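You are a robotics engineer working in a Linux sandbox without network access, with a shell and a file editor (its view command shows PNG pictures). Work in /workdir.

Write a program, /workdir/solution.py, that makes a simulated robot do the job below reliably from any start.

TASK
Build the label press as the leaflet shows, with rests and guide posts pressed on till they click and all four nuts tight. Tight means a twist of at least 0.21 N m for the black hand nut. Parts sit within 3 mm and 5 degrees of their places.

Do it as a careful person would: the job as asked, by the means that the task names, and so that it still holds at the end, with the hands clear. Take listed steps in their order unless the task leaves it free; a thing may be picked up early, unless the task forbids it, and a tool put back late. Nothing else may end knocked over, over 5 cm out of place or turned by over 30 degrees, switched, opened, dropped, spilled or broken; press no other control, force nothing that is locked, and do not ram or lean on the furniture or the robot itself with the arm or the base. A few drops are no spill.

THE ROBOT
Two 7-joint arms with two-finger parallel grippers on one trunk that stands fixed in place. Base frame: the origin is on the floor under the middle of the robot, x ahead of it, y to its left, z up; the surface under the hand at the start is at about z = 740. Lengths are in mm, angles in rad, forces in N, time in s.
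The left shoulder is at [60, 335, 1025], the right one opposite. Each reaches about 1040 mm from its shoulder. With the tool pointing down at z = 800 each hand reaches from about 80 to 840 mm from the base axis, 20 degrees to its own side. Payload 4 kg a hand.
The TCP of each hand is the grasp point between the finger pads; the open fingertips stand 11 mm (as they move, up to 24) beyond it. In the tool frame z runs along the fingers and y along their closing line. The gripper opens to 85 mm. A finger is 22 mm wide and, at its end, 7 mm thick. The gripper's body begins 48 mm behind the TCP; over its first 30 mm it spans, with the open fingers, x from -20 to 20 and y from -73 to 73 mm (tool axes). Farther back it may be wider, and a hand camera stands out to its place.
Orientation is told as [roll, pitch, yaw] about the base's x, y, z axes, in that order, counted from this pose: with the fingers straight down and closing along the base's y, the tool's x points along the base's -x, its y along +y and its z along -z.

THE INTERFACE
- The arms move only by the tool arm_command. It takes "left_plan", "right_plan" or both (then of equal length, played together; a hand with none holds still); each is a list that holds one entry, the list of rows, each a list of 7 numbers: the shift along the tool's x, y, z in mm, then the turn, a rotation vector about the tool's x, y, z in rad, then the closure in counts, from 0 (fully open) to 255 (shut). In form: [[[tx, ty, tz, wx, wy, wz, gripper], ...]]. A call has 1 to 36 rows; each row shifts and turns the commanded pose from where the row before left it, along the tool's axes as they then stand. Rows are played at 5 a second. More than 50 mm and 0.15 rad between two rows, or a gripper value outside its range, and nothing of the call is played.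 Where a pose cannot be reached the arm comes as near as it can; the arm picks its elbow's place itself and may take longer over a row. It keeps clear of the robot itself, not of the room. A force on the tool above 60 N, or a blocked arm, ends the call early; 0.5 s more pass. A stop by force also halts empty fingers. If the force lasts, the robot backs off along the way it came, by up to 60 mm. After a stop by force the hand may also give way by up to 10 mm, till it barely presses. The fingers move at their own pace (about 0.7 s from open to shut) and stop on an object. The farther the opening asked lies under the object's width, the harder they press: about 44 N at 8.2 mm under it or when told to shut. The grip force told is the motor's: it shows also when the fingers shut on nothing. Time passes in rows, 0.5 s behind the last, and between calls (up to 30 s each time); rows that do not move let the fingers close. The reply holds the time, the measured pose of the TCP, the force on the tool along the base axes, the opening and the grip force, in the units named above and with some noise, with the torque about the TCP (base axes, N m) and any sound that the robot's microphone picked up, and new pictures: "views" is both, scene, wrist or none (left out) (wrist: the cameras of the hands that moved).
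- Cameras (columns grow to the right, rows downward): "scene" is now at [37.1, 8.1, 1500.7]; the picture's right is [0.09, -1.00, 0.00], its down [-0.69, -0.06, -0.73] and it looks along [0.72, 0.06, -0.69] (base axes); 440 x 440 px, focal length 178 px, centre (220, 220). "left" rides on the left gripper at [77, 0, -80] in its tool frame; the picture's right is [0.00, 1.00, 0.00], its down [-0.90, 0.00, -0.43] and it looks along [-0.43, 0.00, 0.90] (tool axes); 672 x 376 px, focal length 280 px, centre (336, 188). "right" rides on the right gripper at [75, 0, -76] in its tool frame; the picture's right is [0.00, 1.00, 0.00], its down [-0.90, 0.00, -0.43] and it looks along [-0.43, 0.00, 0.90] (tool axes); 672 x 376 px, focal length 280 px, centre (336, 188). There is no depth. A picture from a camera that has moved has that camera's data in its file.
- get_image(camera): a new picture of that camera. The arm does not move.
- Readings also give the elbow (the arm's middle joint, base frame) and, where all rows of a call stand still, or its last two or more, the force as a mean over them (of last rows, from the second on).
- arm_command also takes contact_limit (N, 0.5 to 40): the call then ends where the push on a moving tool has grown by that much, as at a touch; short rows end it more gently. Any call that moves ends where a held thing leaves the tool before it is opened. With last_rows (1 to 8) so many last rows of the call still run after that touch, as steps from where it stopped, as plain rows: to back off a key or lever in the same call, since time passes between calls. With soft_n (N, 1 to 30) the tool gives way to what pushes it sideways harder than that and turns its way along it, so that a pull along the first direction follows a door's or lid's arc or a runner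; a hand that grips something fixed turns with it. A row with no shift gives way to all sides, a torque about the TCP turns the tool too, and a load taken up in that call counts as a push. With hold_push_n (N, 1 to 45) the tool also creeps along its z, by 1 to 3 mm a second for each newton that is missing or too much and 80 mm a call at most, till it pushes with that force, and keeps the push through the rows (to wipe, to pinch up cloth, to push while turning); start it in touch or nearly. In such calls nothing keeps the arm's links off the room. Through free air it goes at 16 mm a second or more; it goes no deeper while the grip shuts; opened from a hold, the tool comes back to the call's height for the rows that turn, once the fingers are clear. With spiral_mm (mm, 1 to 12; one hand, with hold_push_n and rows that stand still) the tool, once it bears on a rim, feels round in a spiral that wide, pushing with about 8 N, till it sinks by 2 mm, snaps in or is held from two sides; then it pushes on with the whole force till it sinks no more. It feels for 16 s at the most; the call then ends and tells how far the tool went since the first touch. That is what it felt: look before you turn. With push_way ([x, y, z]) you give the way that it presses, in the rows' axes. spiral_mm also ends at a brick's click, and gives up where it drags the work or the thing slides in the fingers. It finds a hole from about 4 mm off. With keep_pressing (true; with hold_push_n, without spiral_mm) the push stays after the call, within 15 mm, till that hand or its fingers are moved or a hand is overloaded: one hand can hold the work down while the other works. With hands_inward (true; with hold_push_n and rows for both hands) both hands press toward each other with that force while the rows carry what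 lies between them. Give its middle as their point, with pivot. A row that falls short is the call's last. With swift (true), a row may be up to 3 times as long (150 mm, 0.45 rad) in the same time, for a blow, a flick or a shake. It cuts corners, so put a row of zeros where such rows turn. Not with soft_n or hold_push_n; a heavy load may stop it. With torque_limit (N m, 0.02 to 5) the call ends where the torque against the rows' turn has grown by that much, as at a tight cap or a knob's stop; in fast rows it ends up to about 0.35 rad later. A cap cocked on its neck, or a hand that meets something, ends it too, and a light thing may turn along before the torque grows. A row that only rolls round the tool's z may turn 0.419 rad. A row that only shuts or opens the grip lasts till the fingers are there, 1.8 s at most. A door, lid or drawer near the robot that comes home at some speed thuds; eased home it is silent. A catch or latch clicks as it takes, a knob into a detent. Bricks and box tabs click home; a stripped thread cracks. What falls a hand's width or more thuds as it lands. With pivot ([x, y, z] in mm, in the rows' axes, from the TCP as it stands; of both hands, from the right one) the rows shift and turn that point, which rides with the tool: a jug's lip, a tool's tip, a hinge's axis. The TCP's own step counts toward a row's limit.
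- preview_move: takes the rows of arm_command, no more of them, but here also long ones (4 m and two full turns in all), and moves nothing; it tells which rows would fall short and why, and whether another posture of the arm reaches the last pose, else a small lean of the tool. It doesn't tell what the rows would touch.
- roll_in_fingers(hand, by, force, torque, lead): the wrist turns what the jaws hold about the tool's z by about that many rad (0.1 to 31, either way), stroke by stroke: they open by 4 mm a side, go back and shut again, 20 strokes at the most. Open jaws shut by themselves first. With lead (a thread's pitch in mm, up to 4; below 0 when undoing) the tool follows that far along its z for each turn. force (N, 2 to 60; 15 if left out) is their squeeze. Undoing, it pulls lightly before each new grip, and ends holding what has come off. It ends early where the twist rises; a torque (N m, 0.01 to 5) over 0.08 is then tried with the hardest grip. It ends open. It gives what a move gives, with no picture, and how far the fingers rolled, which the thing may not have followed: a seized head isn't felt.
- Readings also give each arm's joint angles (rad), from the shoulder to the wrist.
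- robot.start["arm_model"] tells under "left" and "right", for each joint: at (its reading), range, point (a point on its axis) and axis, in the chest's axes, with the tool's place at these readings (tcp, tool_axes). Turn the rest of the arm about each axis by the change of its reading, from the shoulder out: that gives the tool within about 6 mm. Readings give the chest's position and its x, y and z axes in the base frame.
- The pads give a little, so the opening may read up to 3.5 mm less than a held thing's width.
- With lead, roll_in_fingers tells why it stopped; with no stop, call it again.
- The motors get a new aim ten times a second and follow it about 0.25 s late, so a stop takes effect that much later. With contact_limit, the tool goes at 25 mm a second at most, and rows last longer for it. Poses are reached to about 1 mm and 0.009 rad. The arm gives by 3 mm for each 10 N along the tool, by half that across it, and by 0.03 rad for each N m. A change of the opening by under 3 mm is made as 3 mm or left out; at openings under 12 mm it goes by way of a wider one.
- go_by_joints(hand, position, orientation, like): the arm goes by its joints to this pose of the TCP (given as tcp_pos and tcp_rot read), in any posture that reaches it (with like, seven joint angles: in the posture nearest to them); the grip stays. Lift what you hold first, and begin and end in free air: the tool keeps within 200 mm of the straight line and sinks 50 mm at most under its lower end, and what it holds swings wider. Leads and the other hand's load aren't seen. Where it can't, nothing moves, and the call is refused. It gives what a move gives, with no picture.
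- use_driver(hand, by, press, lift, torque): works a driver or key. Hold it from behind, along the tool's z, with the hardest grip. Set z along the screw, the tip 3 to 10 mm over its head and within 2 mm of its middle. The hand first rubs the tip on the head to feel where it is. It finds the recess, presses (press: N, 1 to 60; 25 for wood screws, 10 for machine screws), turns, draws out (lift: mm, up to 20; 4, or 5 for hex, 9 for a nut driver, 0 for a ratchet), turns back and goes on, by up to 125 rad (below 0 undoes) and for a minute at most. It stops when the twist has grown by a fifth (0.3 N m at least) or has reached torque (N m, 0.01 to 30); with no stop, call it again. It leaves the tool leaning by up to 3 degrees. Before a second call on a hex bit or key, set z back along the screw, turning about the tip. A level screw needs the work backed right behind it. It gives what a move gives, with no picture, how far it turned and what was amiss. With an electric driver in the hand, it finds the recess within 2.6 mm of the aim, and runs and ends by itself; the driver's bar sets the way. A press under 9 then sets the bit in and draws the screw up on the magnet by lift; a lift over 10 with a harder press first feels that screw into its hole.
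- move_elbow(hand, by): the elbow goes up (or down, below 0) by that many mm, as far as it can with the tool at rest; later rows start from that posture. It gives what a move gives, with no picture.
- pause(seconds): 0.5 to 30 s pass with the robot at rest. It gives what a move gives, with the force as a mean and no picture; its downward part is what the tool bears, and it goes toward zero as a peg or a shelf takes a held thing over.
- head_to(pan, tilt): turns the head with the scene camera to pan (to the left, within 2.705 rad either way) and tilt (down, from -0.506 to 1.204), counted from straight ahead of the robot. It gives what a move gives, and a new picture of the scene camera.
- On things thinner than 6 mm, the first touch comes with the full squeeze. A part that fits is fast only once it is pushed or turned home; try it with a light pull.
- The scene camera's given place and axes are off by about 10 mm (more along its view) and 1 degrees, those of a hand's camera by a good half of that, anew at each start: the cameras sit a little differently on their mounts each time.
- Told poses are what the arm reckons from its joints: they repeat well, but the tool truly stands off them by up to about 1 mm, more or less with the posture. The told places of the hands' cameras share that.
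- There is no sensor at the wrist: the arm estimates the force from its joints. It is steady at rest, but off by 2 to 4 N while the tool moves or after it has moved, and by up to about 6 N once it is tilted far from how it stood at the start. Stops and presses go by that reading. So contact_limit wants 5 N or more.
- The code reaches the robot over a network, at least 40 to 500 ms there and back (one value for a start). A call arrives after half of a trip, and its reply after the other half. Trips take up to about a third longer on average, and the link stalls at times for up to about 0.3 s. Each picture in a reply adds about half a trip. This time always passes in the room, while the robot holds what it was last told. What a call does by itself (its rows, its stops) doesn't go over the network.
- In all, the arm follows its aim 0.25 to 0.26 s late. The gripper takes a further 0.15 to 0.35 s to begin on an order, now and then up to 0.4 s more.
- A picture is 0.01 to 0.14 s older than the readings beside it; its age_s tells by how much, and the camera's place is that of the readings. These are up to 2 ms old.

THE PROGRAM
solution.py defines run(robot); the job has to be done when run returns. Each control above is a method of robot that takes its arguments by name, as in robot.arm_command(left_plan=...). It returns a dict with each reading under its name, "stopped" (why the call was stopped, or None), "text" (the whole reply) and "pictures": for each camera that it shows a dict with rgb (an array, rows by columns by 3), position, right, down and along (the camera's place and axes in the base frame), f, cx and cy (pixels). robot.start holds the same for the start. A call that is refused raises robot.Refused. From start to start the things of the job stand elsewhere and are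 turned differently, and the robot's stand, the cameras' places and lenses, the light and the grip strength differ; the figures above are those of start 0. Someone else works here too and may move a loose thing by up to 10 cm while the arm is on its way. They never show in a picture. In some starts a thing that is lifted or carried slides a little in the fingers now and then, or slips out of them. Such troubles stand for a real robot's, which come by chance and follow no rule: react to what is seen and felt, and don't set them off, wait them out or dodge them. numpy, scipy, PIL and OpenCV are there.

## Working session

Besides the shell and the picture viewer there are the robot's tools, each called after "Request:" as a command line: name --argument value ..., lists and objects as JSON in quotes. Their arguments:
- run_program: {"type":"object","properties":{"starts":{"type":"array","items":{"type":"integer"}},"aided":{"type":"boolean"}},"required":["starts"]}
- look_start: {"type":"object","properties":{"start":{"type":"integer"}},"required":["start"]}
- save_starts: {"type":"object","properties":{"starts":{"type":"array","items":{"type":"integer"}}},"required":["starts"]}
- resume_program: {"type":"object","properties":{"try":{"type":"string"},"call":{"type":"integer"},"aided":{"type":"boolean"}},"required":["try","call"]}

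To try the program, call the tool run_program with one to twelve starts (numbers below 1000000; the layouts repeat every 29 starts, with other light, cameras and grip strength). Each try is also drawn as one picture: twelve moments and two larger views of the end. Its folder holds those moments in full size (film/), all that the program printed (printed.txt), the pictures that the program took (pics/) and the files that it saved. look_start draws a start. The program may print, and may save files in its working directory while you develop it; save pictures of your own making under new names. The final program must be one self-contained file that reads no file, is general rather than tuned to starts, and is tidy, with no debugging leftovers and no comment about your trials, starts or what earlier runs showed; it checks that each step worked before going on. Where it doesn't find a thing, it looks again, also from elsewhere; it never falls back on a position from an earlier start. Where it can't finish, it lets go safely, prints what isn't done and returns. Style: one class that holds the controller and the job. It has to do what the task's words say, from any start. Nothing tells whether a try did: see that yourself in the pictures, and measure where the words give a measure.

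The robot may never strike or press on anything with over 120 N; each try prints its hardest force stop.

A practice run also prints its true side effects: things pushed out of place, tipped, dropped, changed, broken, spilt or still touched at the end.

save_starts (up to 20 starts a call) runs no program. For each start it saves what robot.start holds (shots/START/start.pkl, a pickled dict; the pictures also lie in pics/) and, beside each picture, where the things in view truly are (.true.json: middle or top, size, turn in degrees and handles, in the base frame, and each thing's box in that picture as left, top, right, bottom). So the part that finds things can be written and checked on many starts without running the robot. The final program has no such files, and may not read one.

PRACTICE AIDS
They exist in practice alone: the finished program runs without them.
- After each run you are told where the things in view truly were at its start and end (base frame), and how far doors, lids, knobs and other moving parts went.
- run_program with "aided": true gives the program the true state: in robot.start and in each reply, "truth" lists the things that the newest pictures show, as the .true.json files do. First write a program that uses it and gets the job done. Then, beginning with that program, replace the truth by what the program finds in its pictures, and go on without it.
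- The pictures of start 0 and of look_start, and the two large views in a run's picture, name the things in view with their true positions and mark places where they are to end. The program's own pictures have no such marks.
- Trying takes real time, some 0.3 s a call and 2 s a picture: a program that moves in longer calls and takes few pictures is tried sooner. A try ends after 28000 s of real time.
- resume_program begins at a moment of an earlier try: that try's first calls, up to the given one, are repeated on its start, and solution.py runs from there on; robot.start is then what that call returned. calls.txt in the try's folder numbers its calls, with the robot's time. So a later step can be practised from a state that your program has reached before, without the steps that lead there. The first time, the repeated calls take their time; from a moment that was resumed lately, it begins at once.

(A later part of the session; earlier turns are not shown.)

```bash
cd /workdir && cat src/a_geom.py src/d_fit.py; cat m31.py m22.py fake.py
```

```text
import re
from functools import lru_cache, partial
from itertools import islice, product
from types import SimpleNamespace

import cv2
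import numpy as np
from scipy.spatial.transform import Rotation

rad = np.radians


# ---------------------------------------------------------------- poses (4 x 4, mm)

def pose(position=(0, 0, 0), turn=(0, 0, 0)):
    """A pose from a position and a rotation vector or matrix."""
    result = np.eye(4)
    turn = np.asarray(turn, float)
    result[:3, :3] = turn if turn.ndim == 2 else cv2.Rodrigues(turn)[0]
    result[:3, 3] = position
    return result


def flat(x, y, z, yaw=0.0):
    return pose((x, y, z), (0, 0, yaw))


def inverse(frame):
    return pose(-frame[:3, :3].T @ frame[:3, 3], frame[:3, :3].T)


def carry(frame, points):
    return np.asarray(points, float) @ frame[:3, :3].T + frame[:3, 3]


def shifted(frame, by):
    return pose(frame[:3, 3] + by, frame[:3, :3])


def raised(frame, by):
    return shifted(frame, (0, 0, by))


def at_least(frame, height):
    return raised(frame, max(0, height - frame[2, 3]))


def turn_of(frame):
    return Rotation.from_matrix(frame[:3, :3]).as_rotvec()


def yaw_of(frame):
    return np.arctan2(frame[1, 0] - frame[0, 1], frame[0, 0] + frame[1, 1])


def tilt_of(frame):
    return np.arccos(np.clip(frame[2, 2], -1, 1))


def wrap(angle, period=2 * np.pi):
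    return (angle + period / 2) % period - period / 2


def norm(vector):
    return np.linalg.norm(vector, axis=-1)


def alike(a, b, distance, angle):
    return norm((a - b)[:3, 3]) < distance and norm(turn_of(inverse(a) @ b)) < angle


def about_point(frame, point, turn):
    """A pose turned about a point of its own by a rotation vector in its own axes."""
    return frame @ pose(point, turn) @ pose(-np.asarray(point))


def tool_pose(position, heading, lean):
    """The fingers lean from straight down toward the heading; the camera is on top."""
    return flat(*position, heading) @ pose(turn=(0, -lean, 0)) @ pose(turn=(np.pi, 0, 0))


# ---------------------------------------------------------------- fitting shapes to pictures
# A view has image, camera (pose: right, down, along), f, centre, tool and opening.

def project(view, points, camera=None):
    local = carry(inverse(view.camera if camera is None else camera), points)
    return view.centre + view.f * local[..., :2] / np.maximum(local[..., 2:], 1.0)


def on_level(view, pixels, z):
    """Where the rays through the pixels meet the level z."""
    pixels = (np.asarray(pixels, float) - view.centre) / view.f
    rays = np.concatenate([pixels, np.ones_like(pixels[..., :1])], -1) @ view.camera[:3, :3].T
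    eye = view.camera[:3, 3]
    return eye + rays * (z - eye[2]) / np.minimum(rays[..., 2:], -1e-3)


def pick_up(image, pixels):
    """The image at (rows, columns, 2) sub-pixel places."""
    pixels = pixels.astype(np.float32)
    return cv2.remap(image, pixels[..., 0], pixels[..., 1], cv2.INTER_LINEAR,
                     borderMode=cv2.BORDER_REPLICATE)


def in_sight(view, points, others=(), border=4):
    """Which points are in the picture and behind neither the hand nor the others."""
    pixels, eye = project(view, points), view.camera[:3, 3]
    seen = ((pixels > border) & (pixels < np.array(view.image.shape[1::-1]) - border - 1)).all(1)
    for form, frame in [(gripper_shape(view.opening), view.tool), *others]:
        back = inverse(frame)
        seen[seen] = ~hidden(form, carry(back, points[seen]), carry(back, eye), slack=-1.2)
    return seen


def visible_edges(view, form, frame, others=()):
    """The samples that should show, their pixels, and the picture's normals there.
    Of twin edges that run together in the picture only the nearer one counts."""
    eye = carry(inverse(frame), view.camera[:3, 3])
    edges = edges_from(form, eye)
    edges = edges[~hidden(form, edges[:, :3], eye)]
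    edges = edges[in_sight(view, carry(frame, edges[:, :3]), others)]
    pixels, along, twin = (project(view, carry(frame, edges[:, :3] + step))
                           for step in (0, 0.1 * edges[:, 3:6], edges[:, 8:] * (0, 0, 1)))
    normals = (along - pixels)[:, ::-1] * (1, -1) / np.maximum(norm(along - pixels), 1e-9)[:, None]
    apart = abs(((twin - pixels) * normals).sum(1))
    edges[(apart > 1) & (apart < 4), 7] *= 0.3
    clear = (edges[:, 8] * (eye[2] - edges[:, 2]) <= 0) | (apart > 4)
    return edges[clear], pixels[clear], normals[clear]


def edge_strength(view, edges, pixels, normals, reach):
    """How much the picture looks like each edge, at half-pixel offsets along its normal."""
    count = int(2 * reach)
    offsets = np.arange(-count - 5, count + 6) / 2
    places = pixels[:, None] + offsets[:, None] * normals[:, None]
    beside = normals[:, None, ::-1] * (1, -1)
    profile = sum(pick_up(view.image, places + k * beside) for k in (-1, 0, 1)) / 3
    step = norm(profile[:, 6:-4] - profile[:, 4:-6] + profile[:, 7:-3] - profile[:, 3:-7]) / 2
    red = profile[..., 0]
    ridge = (red[:, 4:-6] + red[:, 5:-5] + red[:, 6:-4]) / 3 - (red[:, :-10] + red[:, 10:]) / 2
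    return offsets[5:-5], np.where(edges[:, 6:7] > 0, np.maximum(ridge, 0), step)


def match_edges(view, form, frame, others, reach):
    """For each sample that should show, the nearby place in the picture where it does."""
    edges, pixels, normals = visible_edges(view, form, frame, others)
    match = SimpleNamespace(points=edges[:, :3], normals=normals, targets=pixels,
                            expected=edges[:, 7], weights=edges[:, 7], offsets=np.zeros(0))
    if len(edges):
        offsets, strength = edge_strength(view, edges, pixels, normals, reach + 0.5)
        before, here, after = strength[:, :-2], strength[:, 1:-1], strength[:, 2:]
        peaks = (here >= before) & (here > after) & (here > view.grain)
        worth = peaks * np.sqrt(here) * np.exp(-0.5 * (offsets[1:-1] / reach) ** 2)
        best = np.arange(len(edges)), worth.argmax(1)
        bend = np.minimum(before[best] - 2 * here[best] + after[best], -1e-6)
        match.offsets = offsets[1:-1][best[1]] + np.clip(
            0.25 * (before[best] - after[best]) / bend, -0.25, 0.25)
        match.targets = pixels + match.offsets[:, None] * normals
        match.weights = edges[:, 7] * peaks[best] * np.minimum(here[best] / (4 * view.grain), 1)
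    return match


def misfit(view, match, frame, camera=None):
    return ((project(view, carry(frame, match.points), camera) - match.targets)
            * match.normals).sum(1)


def solve(residuals, weights, start, spread, scale):
    """Robust least squares; each unknown is expected within its spread of zero."""
    x, prior = np.array(start, float), 1 / np.square(spread)
    now = residuals(x)
    nudge = np.minimum(spread, 1.0) * 1e-3
    slope = np.stack([(residuals(x + step) - now) / step.sum() for step in np.diag(nudge)], 1)
    change = np.zeros(len(x))
    for _ in range(5):
        trust = weights / (1 + ((now + slope @ change) / scale) ** 2) ** 2
        change = -np.linalg.solve(slope.T * trust @ slope + np.diag(prior),
                                  slope.T * trust @ now + prior * x)
    return x + change


def fit(views, form, frame, spread, others=(), reaches=(4, 3, 2, 1.5), about=None):
    """Moves a shape onto its edges in the views. It shifts and turns in the frame `about`
    (else its own) by about `spread`: three lengths, three angles.
    Gives the pose, the share of its edges that were found, and how many should show."""
    about = frame if about is None else about
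    back, x = inverse(about) @ frame, np.zeros(6)

    def moved(x):
        return about @ pose(x[:3], x[3:]) @ back

    def residuals(x):
        return np.concatenate([misfit(view, match, moved(x)) for view, match in zip(views, matches)])

    for reach in reaches:
        matches = [match_edges(view, form, moved(x), others, reach) for view in views]
        weights = np.concatenate([match.weights for match in matches])
        x = solve(residuals, weights, x, np.maximum(spread, 1e-4), max(0.8, reach / 2))
    expected = np.concatenate([match.expected for match in matches])
    found = expected @ ((weights > 0) & (np.abs(residuals(x)) < 1.0))
    return moved(x), found / max(expected.sum(), 1e-6), expected.sum()


def edge_match(view, points, tangents):
    """How well the picture's edges run along the tangents at the points, from -0.5 to 1."""
    if view.tensor is None:
        dx, dy = (cv2.Sobel(view.image, cv2.CV_32F, *way) / 4 for way in ((1, 0), (0, 1)))
        tensor = np.dstack([(dx * dx).sum(2), (dx * dy).sum(2), (dy * dy).sum(2)])
        tensor /= (tensor[..., :1] + tensor[..., 2:]) + (4 * view.grain) ** 2
        view.tensor = cv2.GaussianBlur(tensor, (0, 0), 1.0)
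    pixels = project(view, points)
    tx, ty = np.moveaxis(project(view, points + tangents) - pixels, 2, 0)
    xx, xy, yy = np.moveaxis(pick_up(view.tensor, pixels), 2, 0)
    across = (xx * ty * ty - 2 * xy * tx * ty + yy * tx * tx) / (tx * tx + ty * ty + 1e-9)
    return 1.5 * across - 0.5 * (xx + yy)


def search(view, form, frames, reach, others=()):
    """Coarse start for a fit: the best of the frames, each shifted level by up to reach mm."""
    best, best_score = frames[0], -np.inf
    for frame in frames:
        edges = visible_edges(view, form, frame, others)[0]
        if len(edges) < 6:
            continue
        edges = edges[::1 + len(edges) // 150]
        points, weights = carry(frame, edges[:, :3]), edges[:, 7]
        step = 1.6 * norm(points.mean(0) - view.camera[:3, 3]) / view.f
        ticks = np.arange(-int(reach / step), int(reach / step) + 1) * step
        shifts = np.array([(x, y, 0) for x in ticks for y in ticks])
        match = edge_match(view, points + shifts[:, None], edges[:, 3:6] @ frame[:3, :3].T)
        scores = match @ weights / (weights.sum() + 10)
        if scores.max() > best_score:
            best, best_score = shifted(frame, shifts[scores.argmax()]), scores.max()
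    return best


def solve_mount(views, matches, board):
    """The camera's offset from its told pose, and the board's pose, that suit all views."""
    def unpack(x):
        return pose(x[:3], x[3:6]), board @ flat(*x[6:])

    def residuals(x):
        offset, frame = unpack(x)
        return np.concatenate([misfit(view, match, frame, view.told @ offset)
                               for view, match in zip(views, matches)])

    x, weights = np.zeros(10), np.concatenate([match.weights for match in matches])
    spread = np.array([5, 5, 10, 0.01, 0.01, 0.01, 30, 30, 2, 0.1]) / 4
    for scale in (100, 20, 5, 1.5, 1.5):
        x = solve(residuals, weights, x, spread, scale)
    return unpack(x)


exec(open('/workdir/m22.py').read().split("if __name__")[0])
ims=[]
for n in (118,148,166):
    views=[rv('021_start118',n+k) for k in range(4)]; th=things_of(views[0])
    F=pose((635,-350,754.5),(0,QUARTER,0))
    G,sh,c=fit(views,NUT,F,(2,2,0.3,0.01,0.01,0.01),th,about=pose(carry(F,middle_of(NUT)))); print(G[:3,3],G[:3,2],sh,c)
    G2,sh,c=fit(views,NUT,F,(5,5,5,.27,.27,.27),th,about=pose(carry(F,middle_of(NUT)))); print(G2[:3,3],G2[:3,2],sh,c)
    for v in views: ims.append(draw(v,[(NUT,G)],8,crop=330))
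sheet(ims,4)
# the fallen-part detector on all close looks with truth
import sys,re,time
exec(open('/workdir/dev.py').read())
def events(pattern):
    out=[]
    for f in sorted(glob.glob(f'/workdir/runs/{pattern}/log.txt')):
        run=f.split('/')[-2]; seen=[]
        for l in open(f):
            m=re.match(r'closely (.*) \[\s*(\S+)\s+(\S+)\s+(\S+?)\s*\] views (\d+) -> (.*) cpu',l)
            if not m: continue
            name,p,n=m[1],np.array([float(m[2]),float(m[3]),float(m[4])]),int(m[5])
            D=pickle.load(open(f'/workdir/runs/{run}/view_{n+1}.pkl','rb'))
            known=[F[:3,3]+F[:3,:3]@middle_of(FORMS[k]) for k,F in D['world']+[(k,D['board']@P) for k,P in D['fitted']] if k==name]
            T=[t for t in D.get('truth') or [] if t['name']==name and norm(np.array(t['centre'][:2])-p[:2])<70 and all(norm(k-t['centre'])>20 for k in known)]
            t=T[0] if T else None
            key=(name,t and t['tilt']//20,*(np.array(t['centre'] if t else p)//25).astype(int))
            if key in seen or (not t and sum(k[0]==name and k[1] is None for k in seen)>=3): continue
            seen.append(key); out.append((run,n,name,p,t))
    return out
def things_of(v): return [(BOARD,v.board)]+[(FORMS[k],F) for k,F in v.world]+[(FORMS[k],v.board@P) for k,P in v.fitted]
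def one(e):
    run,n,name,p,t=e; views=[rv(run,n+k) for k in range(4)]; form=FORMS[name]; t0=time.process_time()
    F=detect_fallen(views,form,p,things_of(views[0])); dt=time.process_time()-t0
    s=f'{run} v{n} {name.split()[-1]:6s} true {t and (t["centre"],t["tilt"])} '
    if F is None: return (t is None),s+f'None {dt:.0f}s',F
    sh=fit(views,form,F,[1e-3]*6,things_of(views[0]),(1.5,))[1]
    mid=carry(F,(surface_of(form).min(0)+surface_of(form).max(0))/2); tl=np.degrees(tilt_of(F))
    ok=t is not None and norm(mid-t['centre'])<4 and (abs(tl-t['tilt'])<8 or (form is PLATEN or form is STRIP) and abs(180-tl-t['tilt'])<8)
    return ok,s+f'got {mid.round()} tilt {tl:.0f} share {sh:.2f} {dt:.0f}s',F
if __name__=='__main__':
    from multiprocessing import Pool
    cv2.setNumThreads(1)
    E=[e for e in events(sys.argv[1]) if len(sys.argv)<3 or re.search(sys.argv[2],f'{e[0]} v{e[1]} {e[2]}')]
    with Pool(2) as P: R=P.map(one,E,1)
    for ok,s,F in R:
        if not ok or len(sys.argv)>3: print('ok ' if ok else 'BAD',s)
    print(sum(r[0] for r in R),'of',len(R),'min share',sorted(float(r[1].split('share ')[1][:4]) for r in R if r[0] and 'share' in r[1])[:8])
# offline stand-in: perfect arms and perfect sight; checks the flow, the row limits and collisions along the ways
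import sys,os,pickle,time,warnings; warnings.simplefilter('ignore')
import numpy as np
from types import SimpleNamespace as NS
def make(start,slips=(),topple=None,verbose=False):
    G={}; exec(compile(open('/workdir/solution.py').read(),'solution.py','exec'),G); g=NS(**G)
    D=pickle.load(open(f'/workdir/runs/016_start{start}/state_2.pkl','rb'))
    class Refused(Exception): pass
    class R:
        def __init__(s):
            s.Refused=Refused; s.T={h:g.tool_pose((560,400*d,950),0,g.LEAN) for h,d in g.SIDE.items()}; s.op={h:85. for h in g.SIDE}; s.t=0; s.n=0; s.worst={}
            s.start=s.read(); s.start['pictures']={h:dict(position=[0,0,0],right=[1,0,0],down=[0,1,0],along=[0,0,1]) for h in g.SIDE}
        def read(s,stopped=None,text=''):
            r=dict(stopped=stopped,text=text,time_s=round(s.t,1))
            for h,T in s.T.items():
                r.update({h+'_tcp_pos':T[:3,3].tolist(),h+'_tcp_rot':g.Rotation.from_matrix(T[:3,:3]@g.FINGERS_DOWN).as_euler('xyz').tolist(),h+'_opening':s.op[h],h+'_joint angles':[0]*7,h+'_force':0,h+'_torque':0,h+'_gripper_force':0})
            return r
        def go_by_joints(s,hand,position,orientation,like):
            s.T[hand]=g.pose(position,g.Rotation.from_euler('xyz',orientation).as_matrix()@g.FINGERS_DOWN); return s.read()
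        def roll_in_fingers(s,hand,**k): s.op[hand]=44.; return s.read('rose to the torque','fingers rolled: 20')
        def arm_command(s,**k):
            b=s.b; text=''; s.n+=1
            plans={h:k[h+'_plan'][0] for h in g.SIDE if h+'_plan' in k}
            assert len({len(p) for p in plans.values()})==1
            for h,rows in plans.items():
                assert 1<=len(rows)<=36
                fn=[f.function for f in __import__('inspect').stack(0)[1:9]]
                if rows[0][6]==255 and s.op[h]!=0:
                    if 'grasp' in fn: s.op[h]=s.plan.width
                    elif 'slide_board' in fn: s.op[h]=19. if b.filled(g.pose((-70,105.5,0))) else 10.
                    elif not b.held: s.op[h]=0
                elif rows[0][6]<255: s.op[h]=float(np.interp(rows[0][6],(0,50,100,150,200,255),(85,68.3,52.4,35.2,18.4,0)))
                things=b.things(but=b.held and b.held.part) if b.board is not None else []
                pts=g.points_of(things) if things else None
                for i,r in enumerate(rows):
                    assert np.linalg.norm(r[:3])<=50 and (np.linalg.norm(r[3:6])<=0.15 or (np.linalg.norm(r[3:5])<1e-6 and np.linalg.norm(r[:3])<1e-6 and abs(r[5])<0.419)),(fn,i,r)
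                    s.T[h]=s.T[h]@g.pose(r[:3],r[3:6]); s.t+=0.2
                    if g.stretch(h,s.T[h])>725: print('  far',fn[2:6],g.stretch(h,s.T[h]),s.T[h][:3,3].round())
                    if pts is not None and not {'slide_board','press_on'}&set(fn) and 'touch' not in fn:
                        near=pts[g.norm(pts-s.T[h][:3,3])<200]
                        d=g.distance_to(g.hand_shape(round(s.op[h])),s.T[h],near[::2]) if len(near) else 99
                        if b.held and 'bring' in fn and len(near) and i>1: d=min(d,g.distance_to(b.held.part.form,s.T[h]@b.held.held,near))
                        if d<0.5 and not ({'let_go','set_jaws'}&set(fn) and i<3): print('  close',round(d,1),fn[2:7],i,len(rows),s.T[h][:3,3].round())
                    if b.held and 'bring' in fn and i==len(rows)//2:
                        s.carries=getattr(s,'carries',0)+1
                        if s.carries in slips:
                            F=s.T[h]@b.held.held; F=g.flat(*F[:3,3],g.yaw_of(F))@g.pose(turn=topple or (0,0,0)); f=b.held.part.form
                            onb=g.distance_to(g.BOARD,b.board,np.array([[*F[:2,3],750]]))<15
                            b.held.part.true=g.raised(F,(g.BOARD_TOP if onb else g.TABLE)-g.lowest(f,F)); s.op[h]=0
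                            return s.read('the held thing left the tool')
                if 'press_on' in fn and 'touch' in fn: text='heard: snap'
            return s.read(None,text)
    r=R()
    class B(g.Dev):
        def note(s,*a):
            if verbose and not str(a[0]).startswith((' ','Trace')): print(*[g._fmt(x) for x in a])
        def save(s,i): pass
        def look(s,hand): return NS(tool=s.tool(hand),n=0)
        def take_in(s,*a): pass
        def see_board(s,*a): return s.board
        def see_held(s,view,plan): return view.tool@plan.held
        def sits(s,hand,form,place): return True
        def grasp(s,plan): r.plan=plan; return super().grasp(plan)
        def put_down(s,plan,spot): plan.part.true=spot; super().put_down(plan,spot)
        def find(s,part):
            s.look_at('left' if part.last[1]>0 else 'right',part.last,290); s.look_round(part.last); part.frame=part.true; part.fallen=False
    b=B(r); r.b=b; b.load(D); b.aim=dict(r.T)
    for p in b.parts:
        if p.frame is None: p.frame=g.flat(600,0,g.TABLE) if p.form is g.STRIP else g.flat(755,-458,g.TABLE)
    return g,b,r
if __name__=='__main__':
    os.chdir('/tmp'); a=sys.argv
    g,b,r=make(int(a[1]),eval(a[2]) if len(a)>2 else (),eval(a[3]) if len(a)>3 else None,len(a)>4)
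    t=time.time(); b.go(1,99); print('cpu',round(time.time()-t), 'carries',r.carries)
```

```bash
cd /workdir && cp -r src src_v5 && grep -n "def shape" -A22 src/b_shapes.py && grep -n "def height_map" -A22 src/b_shapes.py && cat devwrap.py m26.py
```

```text
28:def shape(edges=(), boxes=(), rods=(), outlined=(), clicks=False, tumbles=True, **facts):
29-    """Edges to look for, solids that hide things, and rods whose outline shows."""
30-    return SimpleNamespace(edges=np.vstack([np.zeros((0, 9)), *edges]),
31-                           boxes=np.array(boxes, float).reshape(-1, 6),
32-                           rods=np.array(rods, float).reshape(-1, 5),
33-                           outlined=outlined, clicks=clicks, tumbles=tumbles, **facts)
34-
35-
36-def merged(members):
37-    """One shape from (shape, shift) members."""
38-    def moved(rods, by):
39-        return np.reshape(rods, (-1, 5)) + (by[0], by[1], 0, by[2], by[2])
40-
41-    return shape([form.edges + (*by, 0, 0, 0, 0, 0, 0) for form, by in members],
42-                 np.vstack([form.boxes + np.repeat(by, 2) for form, by in members]),
43-                 np.vstack([moved(form.rods, by) for form, by in members]),
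44-                 np.vstack([moved(form.outlined, by) for form, by in members]))
45-
46-
47-def pieces_of(form):
48-    """Each solid of a shape as a shape of its own."""
49-    if not hasattr(form, "pieces"):
50-        form.pieces = [shape(boxes=box) for box in form.boxes] + [shape(rods=r) for r in form.rods]
181:def height_map(things):
182-    """How high the table and the things on it stand, in cells of 4 mm."""
183-    points, ground = points_of(things), np.full((400, 400), TABLE)
184-    np.maximum.at(ground, cells_of(points), points[:, 2])
185-    return ground
186-
187-
188-def depths_in(ground, points):
189-    return ground[cells_of(points)] - points[..., 2]
190-
191-
192-def overlap(a, b):
193-    """Whether two things, each a shape and its pose, take up much the same room."""
194-    return any((distances_to(*one, carry(frame, inside_of(form))) < -1).mean() > 0.15
195-               for one, (form, frame) in ((a, b), (b, a)))
196-
197-


# ================= development wrapper
import pickle as _pk, time as _time, os as _os, traceback as _tb
np.set_printoptions(precision=2,suppress=True,linewidth=200)
_FORMS={f.name:f for f in PARTS}
def _fmt(a):
    if isinstance(a,(float,np.floating)): return '%.2f'%a
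    if isinstance(a,np.ndarray) and a.shape==(4,4): return '<%.1f %.1f %.1f | %.1f %.1f %.1f>'%(*a[:3,3],*np.degrees(Rotation.from_matrix(a[:3,:3]).as_euler('xyz')))
    return str(a)
_fit=fit; _last=[None]
def fit(*a,**k):
    r=_fit(*a,**k); _last[0]=(a[2],*r); return r
class Dev(PressBuilder):
    nview=0; ncall=0; KEEP=('aim','closure','mount','offset','board','board_home','edge','nview','ncall')
    def note(self,*a):
        with open('log.txt','a') as f: f.write(' '.join(_fmt(x) for x in a)+'\n')
    def say(self,*a):
        self.note(*a); print(' '.join(_fmt(x) for x in a))
    def call(self,control,**k):
        self.ncall+=1
        s=super().call(control,**k); r=self.reading
        hands=[h for h in SIDE if h+'_plan' in k or k.get('hand')==h] or list(SIDE)
        extra=[l for l in r['text'].split('\n') if not l.startswith(('left_','right_','chest','head','time_s','left joints','right joints'))]
        for h in hands:
            T=self.tool(h); n=len(k[h+'_plan'][0]) if h+'_plan' in k else control
            A=self.aim[h]
            for row in k.get(h+'_plan',[[]])[0]: A=A@pose(row[:3],row[3:6])
            e=np.degrees(turn_of(T@inverse(A)))
            self.note(f"  #{self.ncall} {r['time_s']} {h[0]} {n} {np.round(T[:3,3],1)} hd {np.degrees(heading_of(T)):.0f} err {np.round((T-A)[:3,3],1)} {np.round(e,1)} F {r[h+'_force']} T {r[h+'_torque']} op {r[h+'_opening']}/{r[h+'_gripper_force']} J {np.round(r[h+'_joint angles'],1)}",' '.join(extra)[:700])
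        return s
    def look(self,hand):
        v=super().look(hand); self.ncall+=1; self.nview+=1; v.n=self.nview; v.hand=hand; v.call=self.ncall
        _pk.dump(dict({k:x for k,x in vars(v).items() if k not in('image','tensor','masks')},rgb=self._rgb,truth=self._truth,board=self.board,world=[(p.form.name,p.frame) for p in self.loose()],fitted=[(p.form.name,p.place) for p in self.fitted()],held=self.held and (self.held.part.form.name,self.held.held)),open(f'view_{self.nview}.pkl','wb'))
        self.note(f"  #{self.ncall} view {self.nview} {hand}")
        return v
    def take_in(self,view,*a,**k):
        was=[p.frame for p in self.parts]; super().take_in(view,*a,**k)
        ch=[(p.form.name.split()[-1],None if w is None else w[:2,3].round().tolist(),None if p.frame is None else p.frame[:2,3].round().tolist()) for p,w in zip(self.parts,was) if (w is None)!=(p.frame is None) or (w is not None and norm((w-p.frame)[:3,3])>6)]
        if ch: self.note('  take_in',' '.join(f'{n}:{a}->{b}' for n,a,b in ch))
    def pick(self,plan):
        t=plan.part.frame@plan.tool
        self.note('pick',plan.part.form.name,plan.part.frame,plan.hand,'cost',plan.cost,'w',plan.width,plan.opening,'hd %.0f lean %.0f'%(np.degrees(heading_of(t)),180-np.degrees(tilt_of(t))))
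        ok=super().pick(plan); self.note('picked',ok); return ok
    def see_held(self,view,plan):
        was=view.tool@plan.held
        _pk.dump((plan.part.form.name,was),open(f'held_{view.n}.pkl','wb'))
        try: return super().see_held(view,plan)
        finally:
            f=_last[0][1]; H=flat(*was[:3,3],heading_of(view.tool))
            self.note('  held',f,'share',_last[0][2],'moved',(inverse(H)@f)[:3,3],np.degrees(H[:3,:3].T@turn_of(f@inverse(was))))
    def see_board(self,view,*a,**k):
        try: return super().see_board(view,*a,**k)
        finally: self.note('  board',_last[0][1],'share',*_last[0][2:])
    def sits(self,hand,form,place):
        n=self.nview; ok=super().sits(hand,form,place); seat,f,share,_=_last[0]
        self.note('check',ok,'views',self.nview-n,share,(inverse(seat)@f)[:3,3],np.degrees(turn_of(inverse(seat)@f))); return ok
    def put_on(self,plan,place,entry):
        t=super().put_on(plan,place,entry); self.note('put_on left',self.tool(plan.hand)[2,3]-t[2,3]); return t
    def touch(self,hand,goal,limit,*a):
        left=super().touch(hand,goal,limit,*a); self.note('  touch',limit,'left',left); return left
    def look_closely(self,part,point):
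        t=_time.process_time(); super().look_closely(part,point)
        self.note('closely',part.form.name,np.array(point),'views',self.nview-3,'->',part.frame,'cpu',_time.process_time()-t)
    def find(self,part):
        self.note('find',part.form.name,part.last,'fallen',part.fallen); super().find(part); self.note('found',part.frame)
    def stand_up(self,part):
        self.note('stand_up',part.form.name,part.frame); super().stand_up(part)
    def put_down(self,plan,spot):
        self.note('put_down',plan.part.form.name,spot,plan.hand,'w',plan.width,'tool',spot@inverse(plan.held)); super().put_down(plan,spot)
    def slide_board(self,goal):
        self.note('slide',self.board,'->',goal); super().slide_board(goal); self.note('slid',self.board)
    def save(self,i):
        D={k:getattr(self,k) for k in self.KEEP if hasattr(self,k)}
        D['parts']=[(p.form.name,{k:x for k,x in vars(p).items() if k!='form'}) for p in self.parts]
        _pk.dump(D,open(f'state_{i}.pkl','wb'))
    def load(self,D):
        D=dict(D); self.held=None; self.clicked=False; self.edge=510.
        for k,x in D.items(): setattr(self,k,[SimpleNamespace(**{'form':_FORMS[n],'last':None,'fallen':False,**d}) for n,d in x] if k=='parts' else x)
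        if 'board_home' not in D: self.board_home=self.board
    first=0; last=99
    def steps(self):
        def wrapped(i,name,step):
            tries=[0]
            def go():
                if not tries[0]: self.save(i); self.note('=== step',i,name,'after call',self.ncall,'t',self.reading['time_s'])
                tries[0]+=1
                try: step()
                except Exception as e:
                    self.say('TROUBLE step',i,repr(e)); self.note(_tb.format_exc()); raise
                self.save(i+1)
            return go
        return [(name,wrapped(i,name,step)) for i,(name,step) in enumerate(super().steps()) if self.first<=i<=self.last]
    def clear_hands(self):
        self.note('clear_hands')
        try: super().clear_hands()
        except Exception as e:
            self.say('TROUBLE clearing',repr(e)); self.note(_tb.format_exc()); raise
    def go(self,first=0,last=99):
        self.first,self.last=first,last; self.build(); self.say('calls',self.ncall,'t',self.reading['time_s'])
class _Spy:
    def __init__(self,robot): self._r=robot
    def __getattr__(self,k): return getattr(self._r,k)
    def get_image(self,camera):
        r=self._r.get_image(camera=camera); self.owner._rgb=r['pictures'][camera]['rgb']; self.owner._truth=r.get('truth'); return r
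def dev(robot,state=None,cls=None):
    spy=_Spy(robot)
    if state is not None:
        import base64
        D=_pk.loads(base64.b64decode(state))
        st=dict(robot.start); st['pictures']={h:dict(position=[0,0,0],right=[1,0,0],down=[0,1,0],along=[0,0,1]) for h in SIDE}; spy.start=st
    b=(cls or Dev)(spy); spy.owner=b
    if state is not None: b.load(D)
    return b
import sys
exec(open('/workdir/m22.py').read().split("if __name__")[0])
run,n=sys.argv[1].split(':'); n=int(n); run=run if '_' in run else '019_start'+run
e=[e for e in events(run) if e[1]==n][0]; _,_,name,p,t=e; form=FORMS[name]; print(t)
views=[rv(run,n+k) for k in range(4)]; th=things_of(views[0])
_f=fit
def fit(views,form,start,*a,**k):
    F,sh,c=_f(views,form,start,*a,**k)
    print(start[:3,3].round(),np.degrees(turn_of(start)).round(),'->',F[:3,3].round(1),np.degrees(turn_of(F)).round(1),'%.2f %.0f low %.1f'%(sh,c,lowest(form,F)),[x[0].name for x in th if overlap((form,F),x)]); return F,sh,c
print(detect_fallen(views,form,p,th))
```

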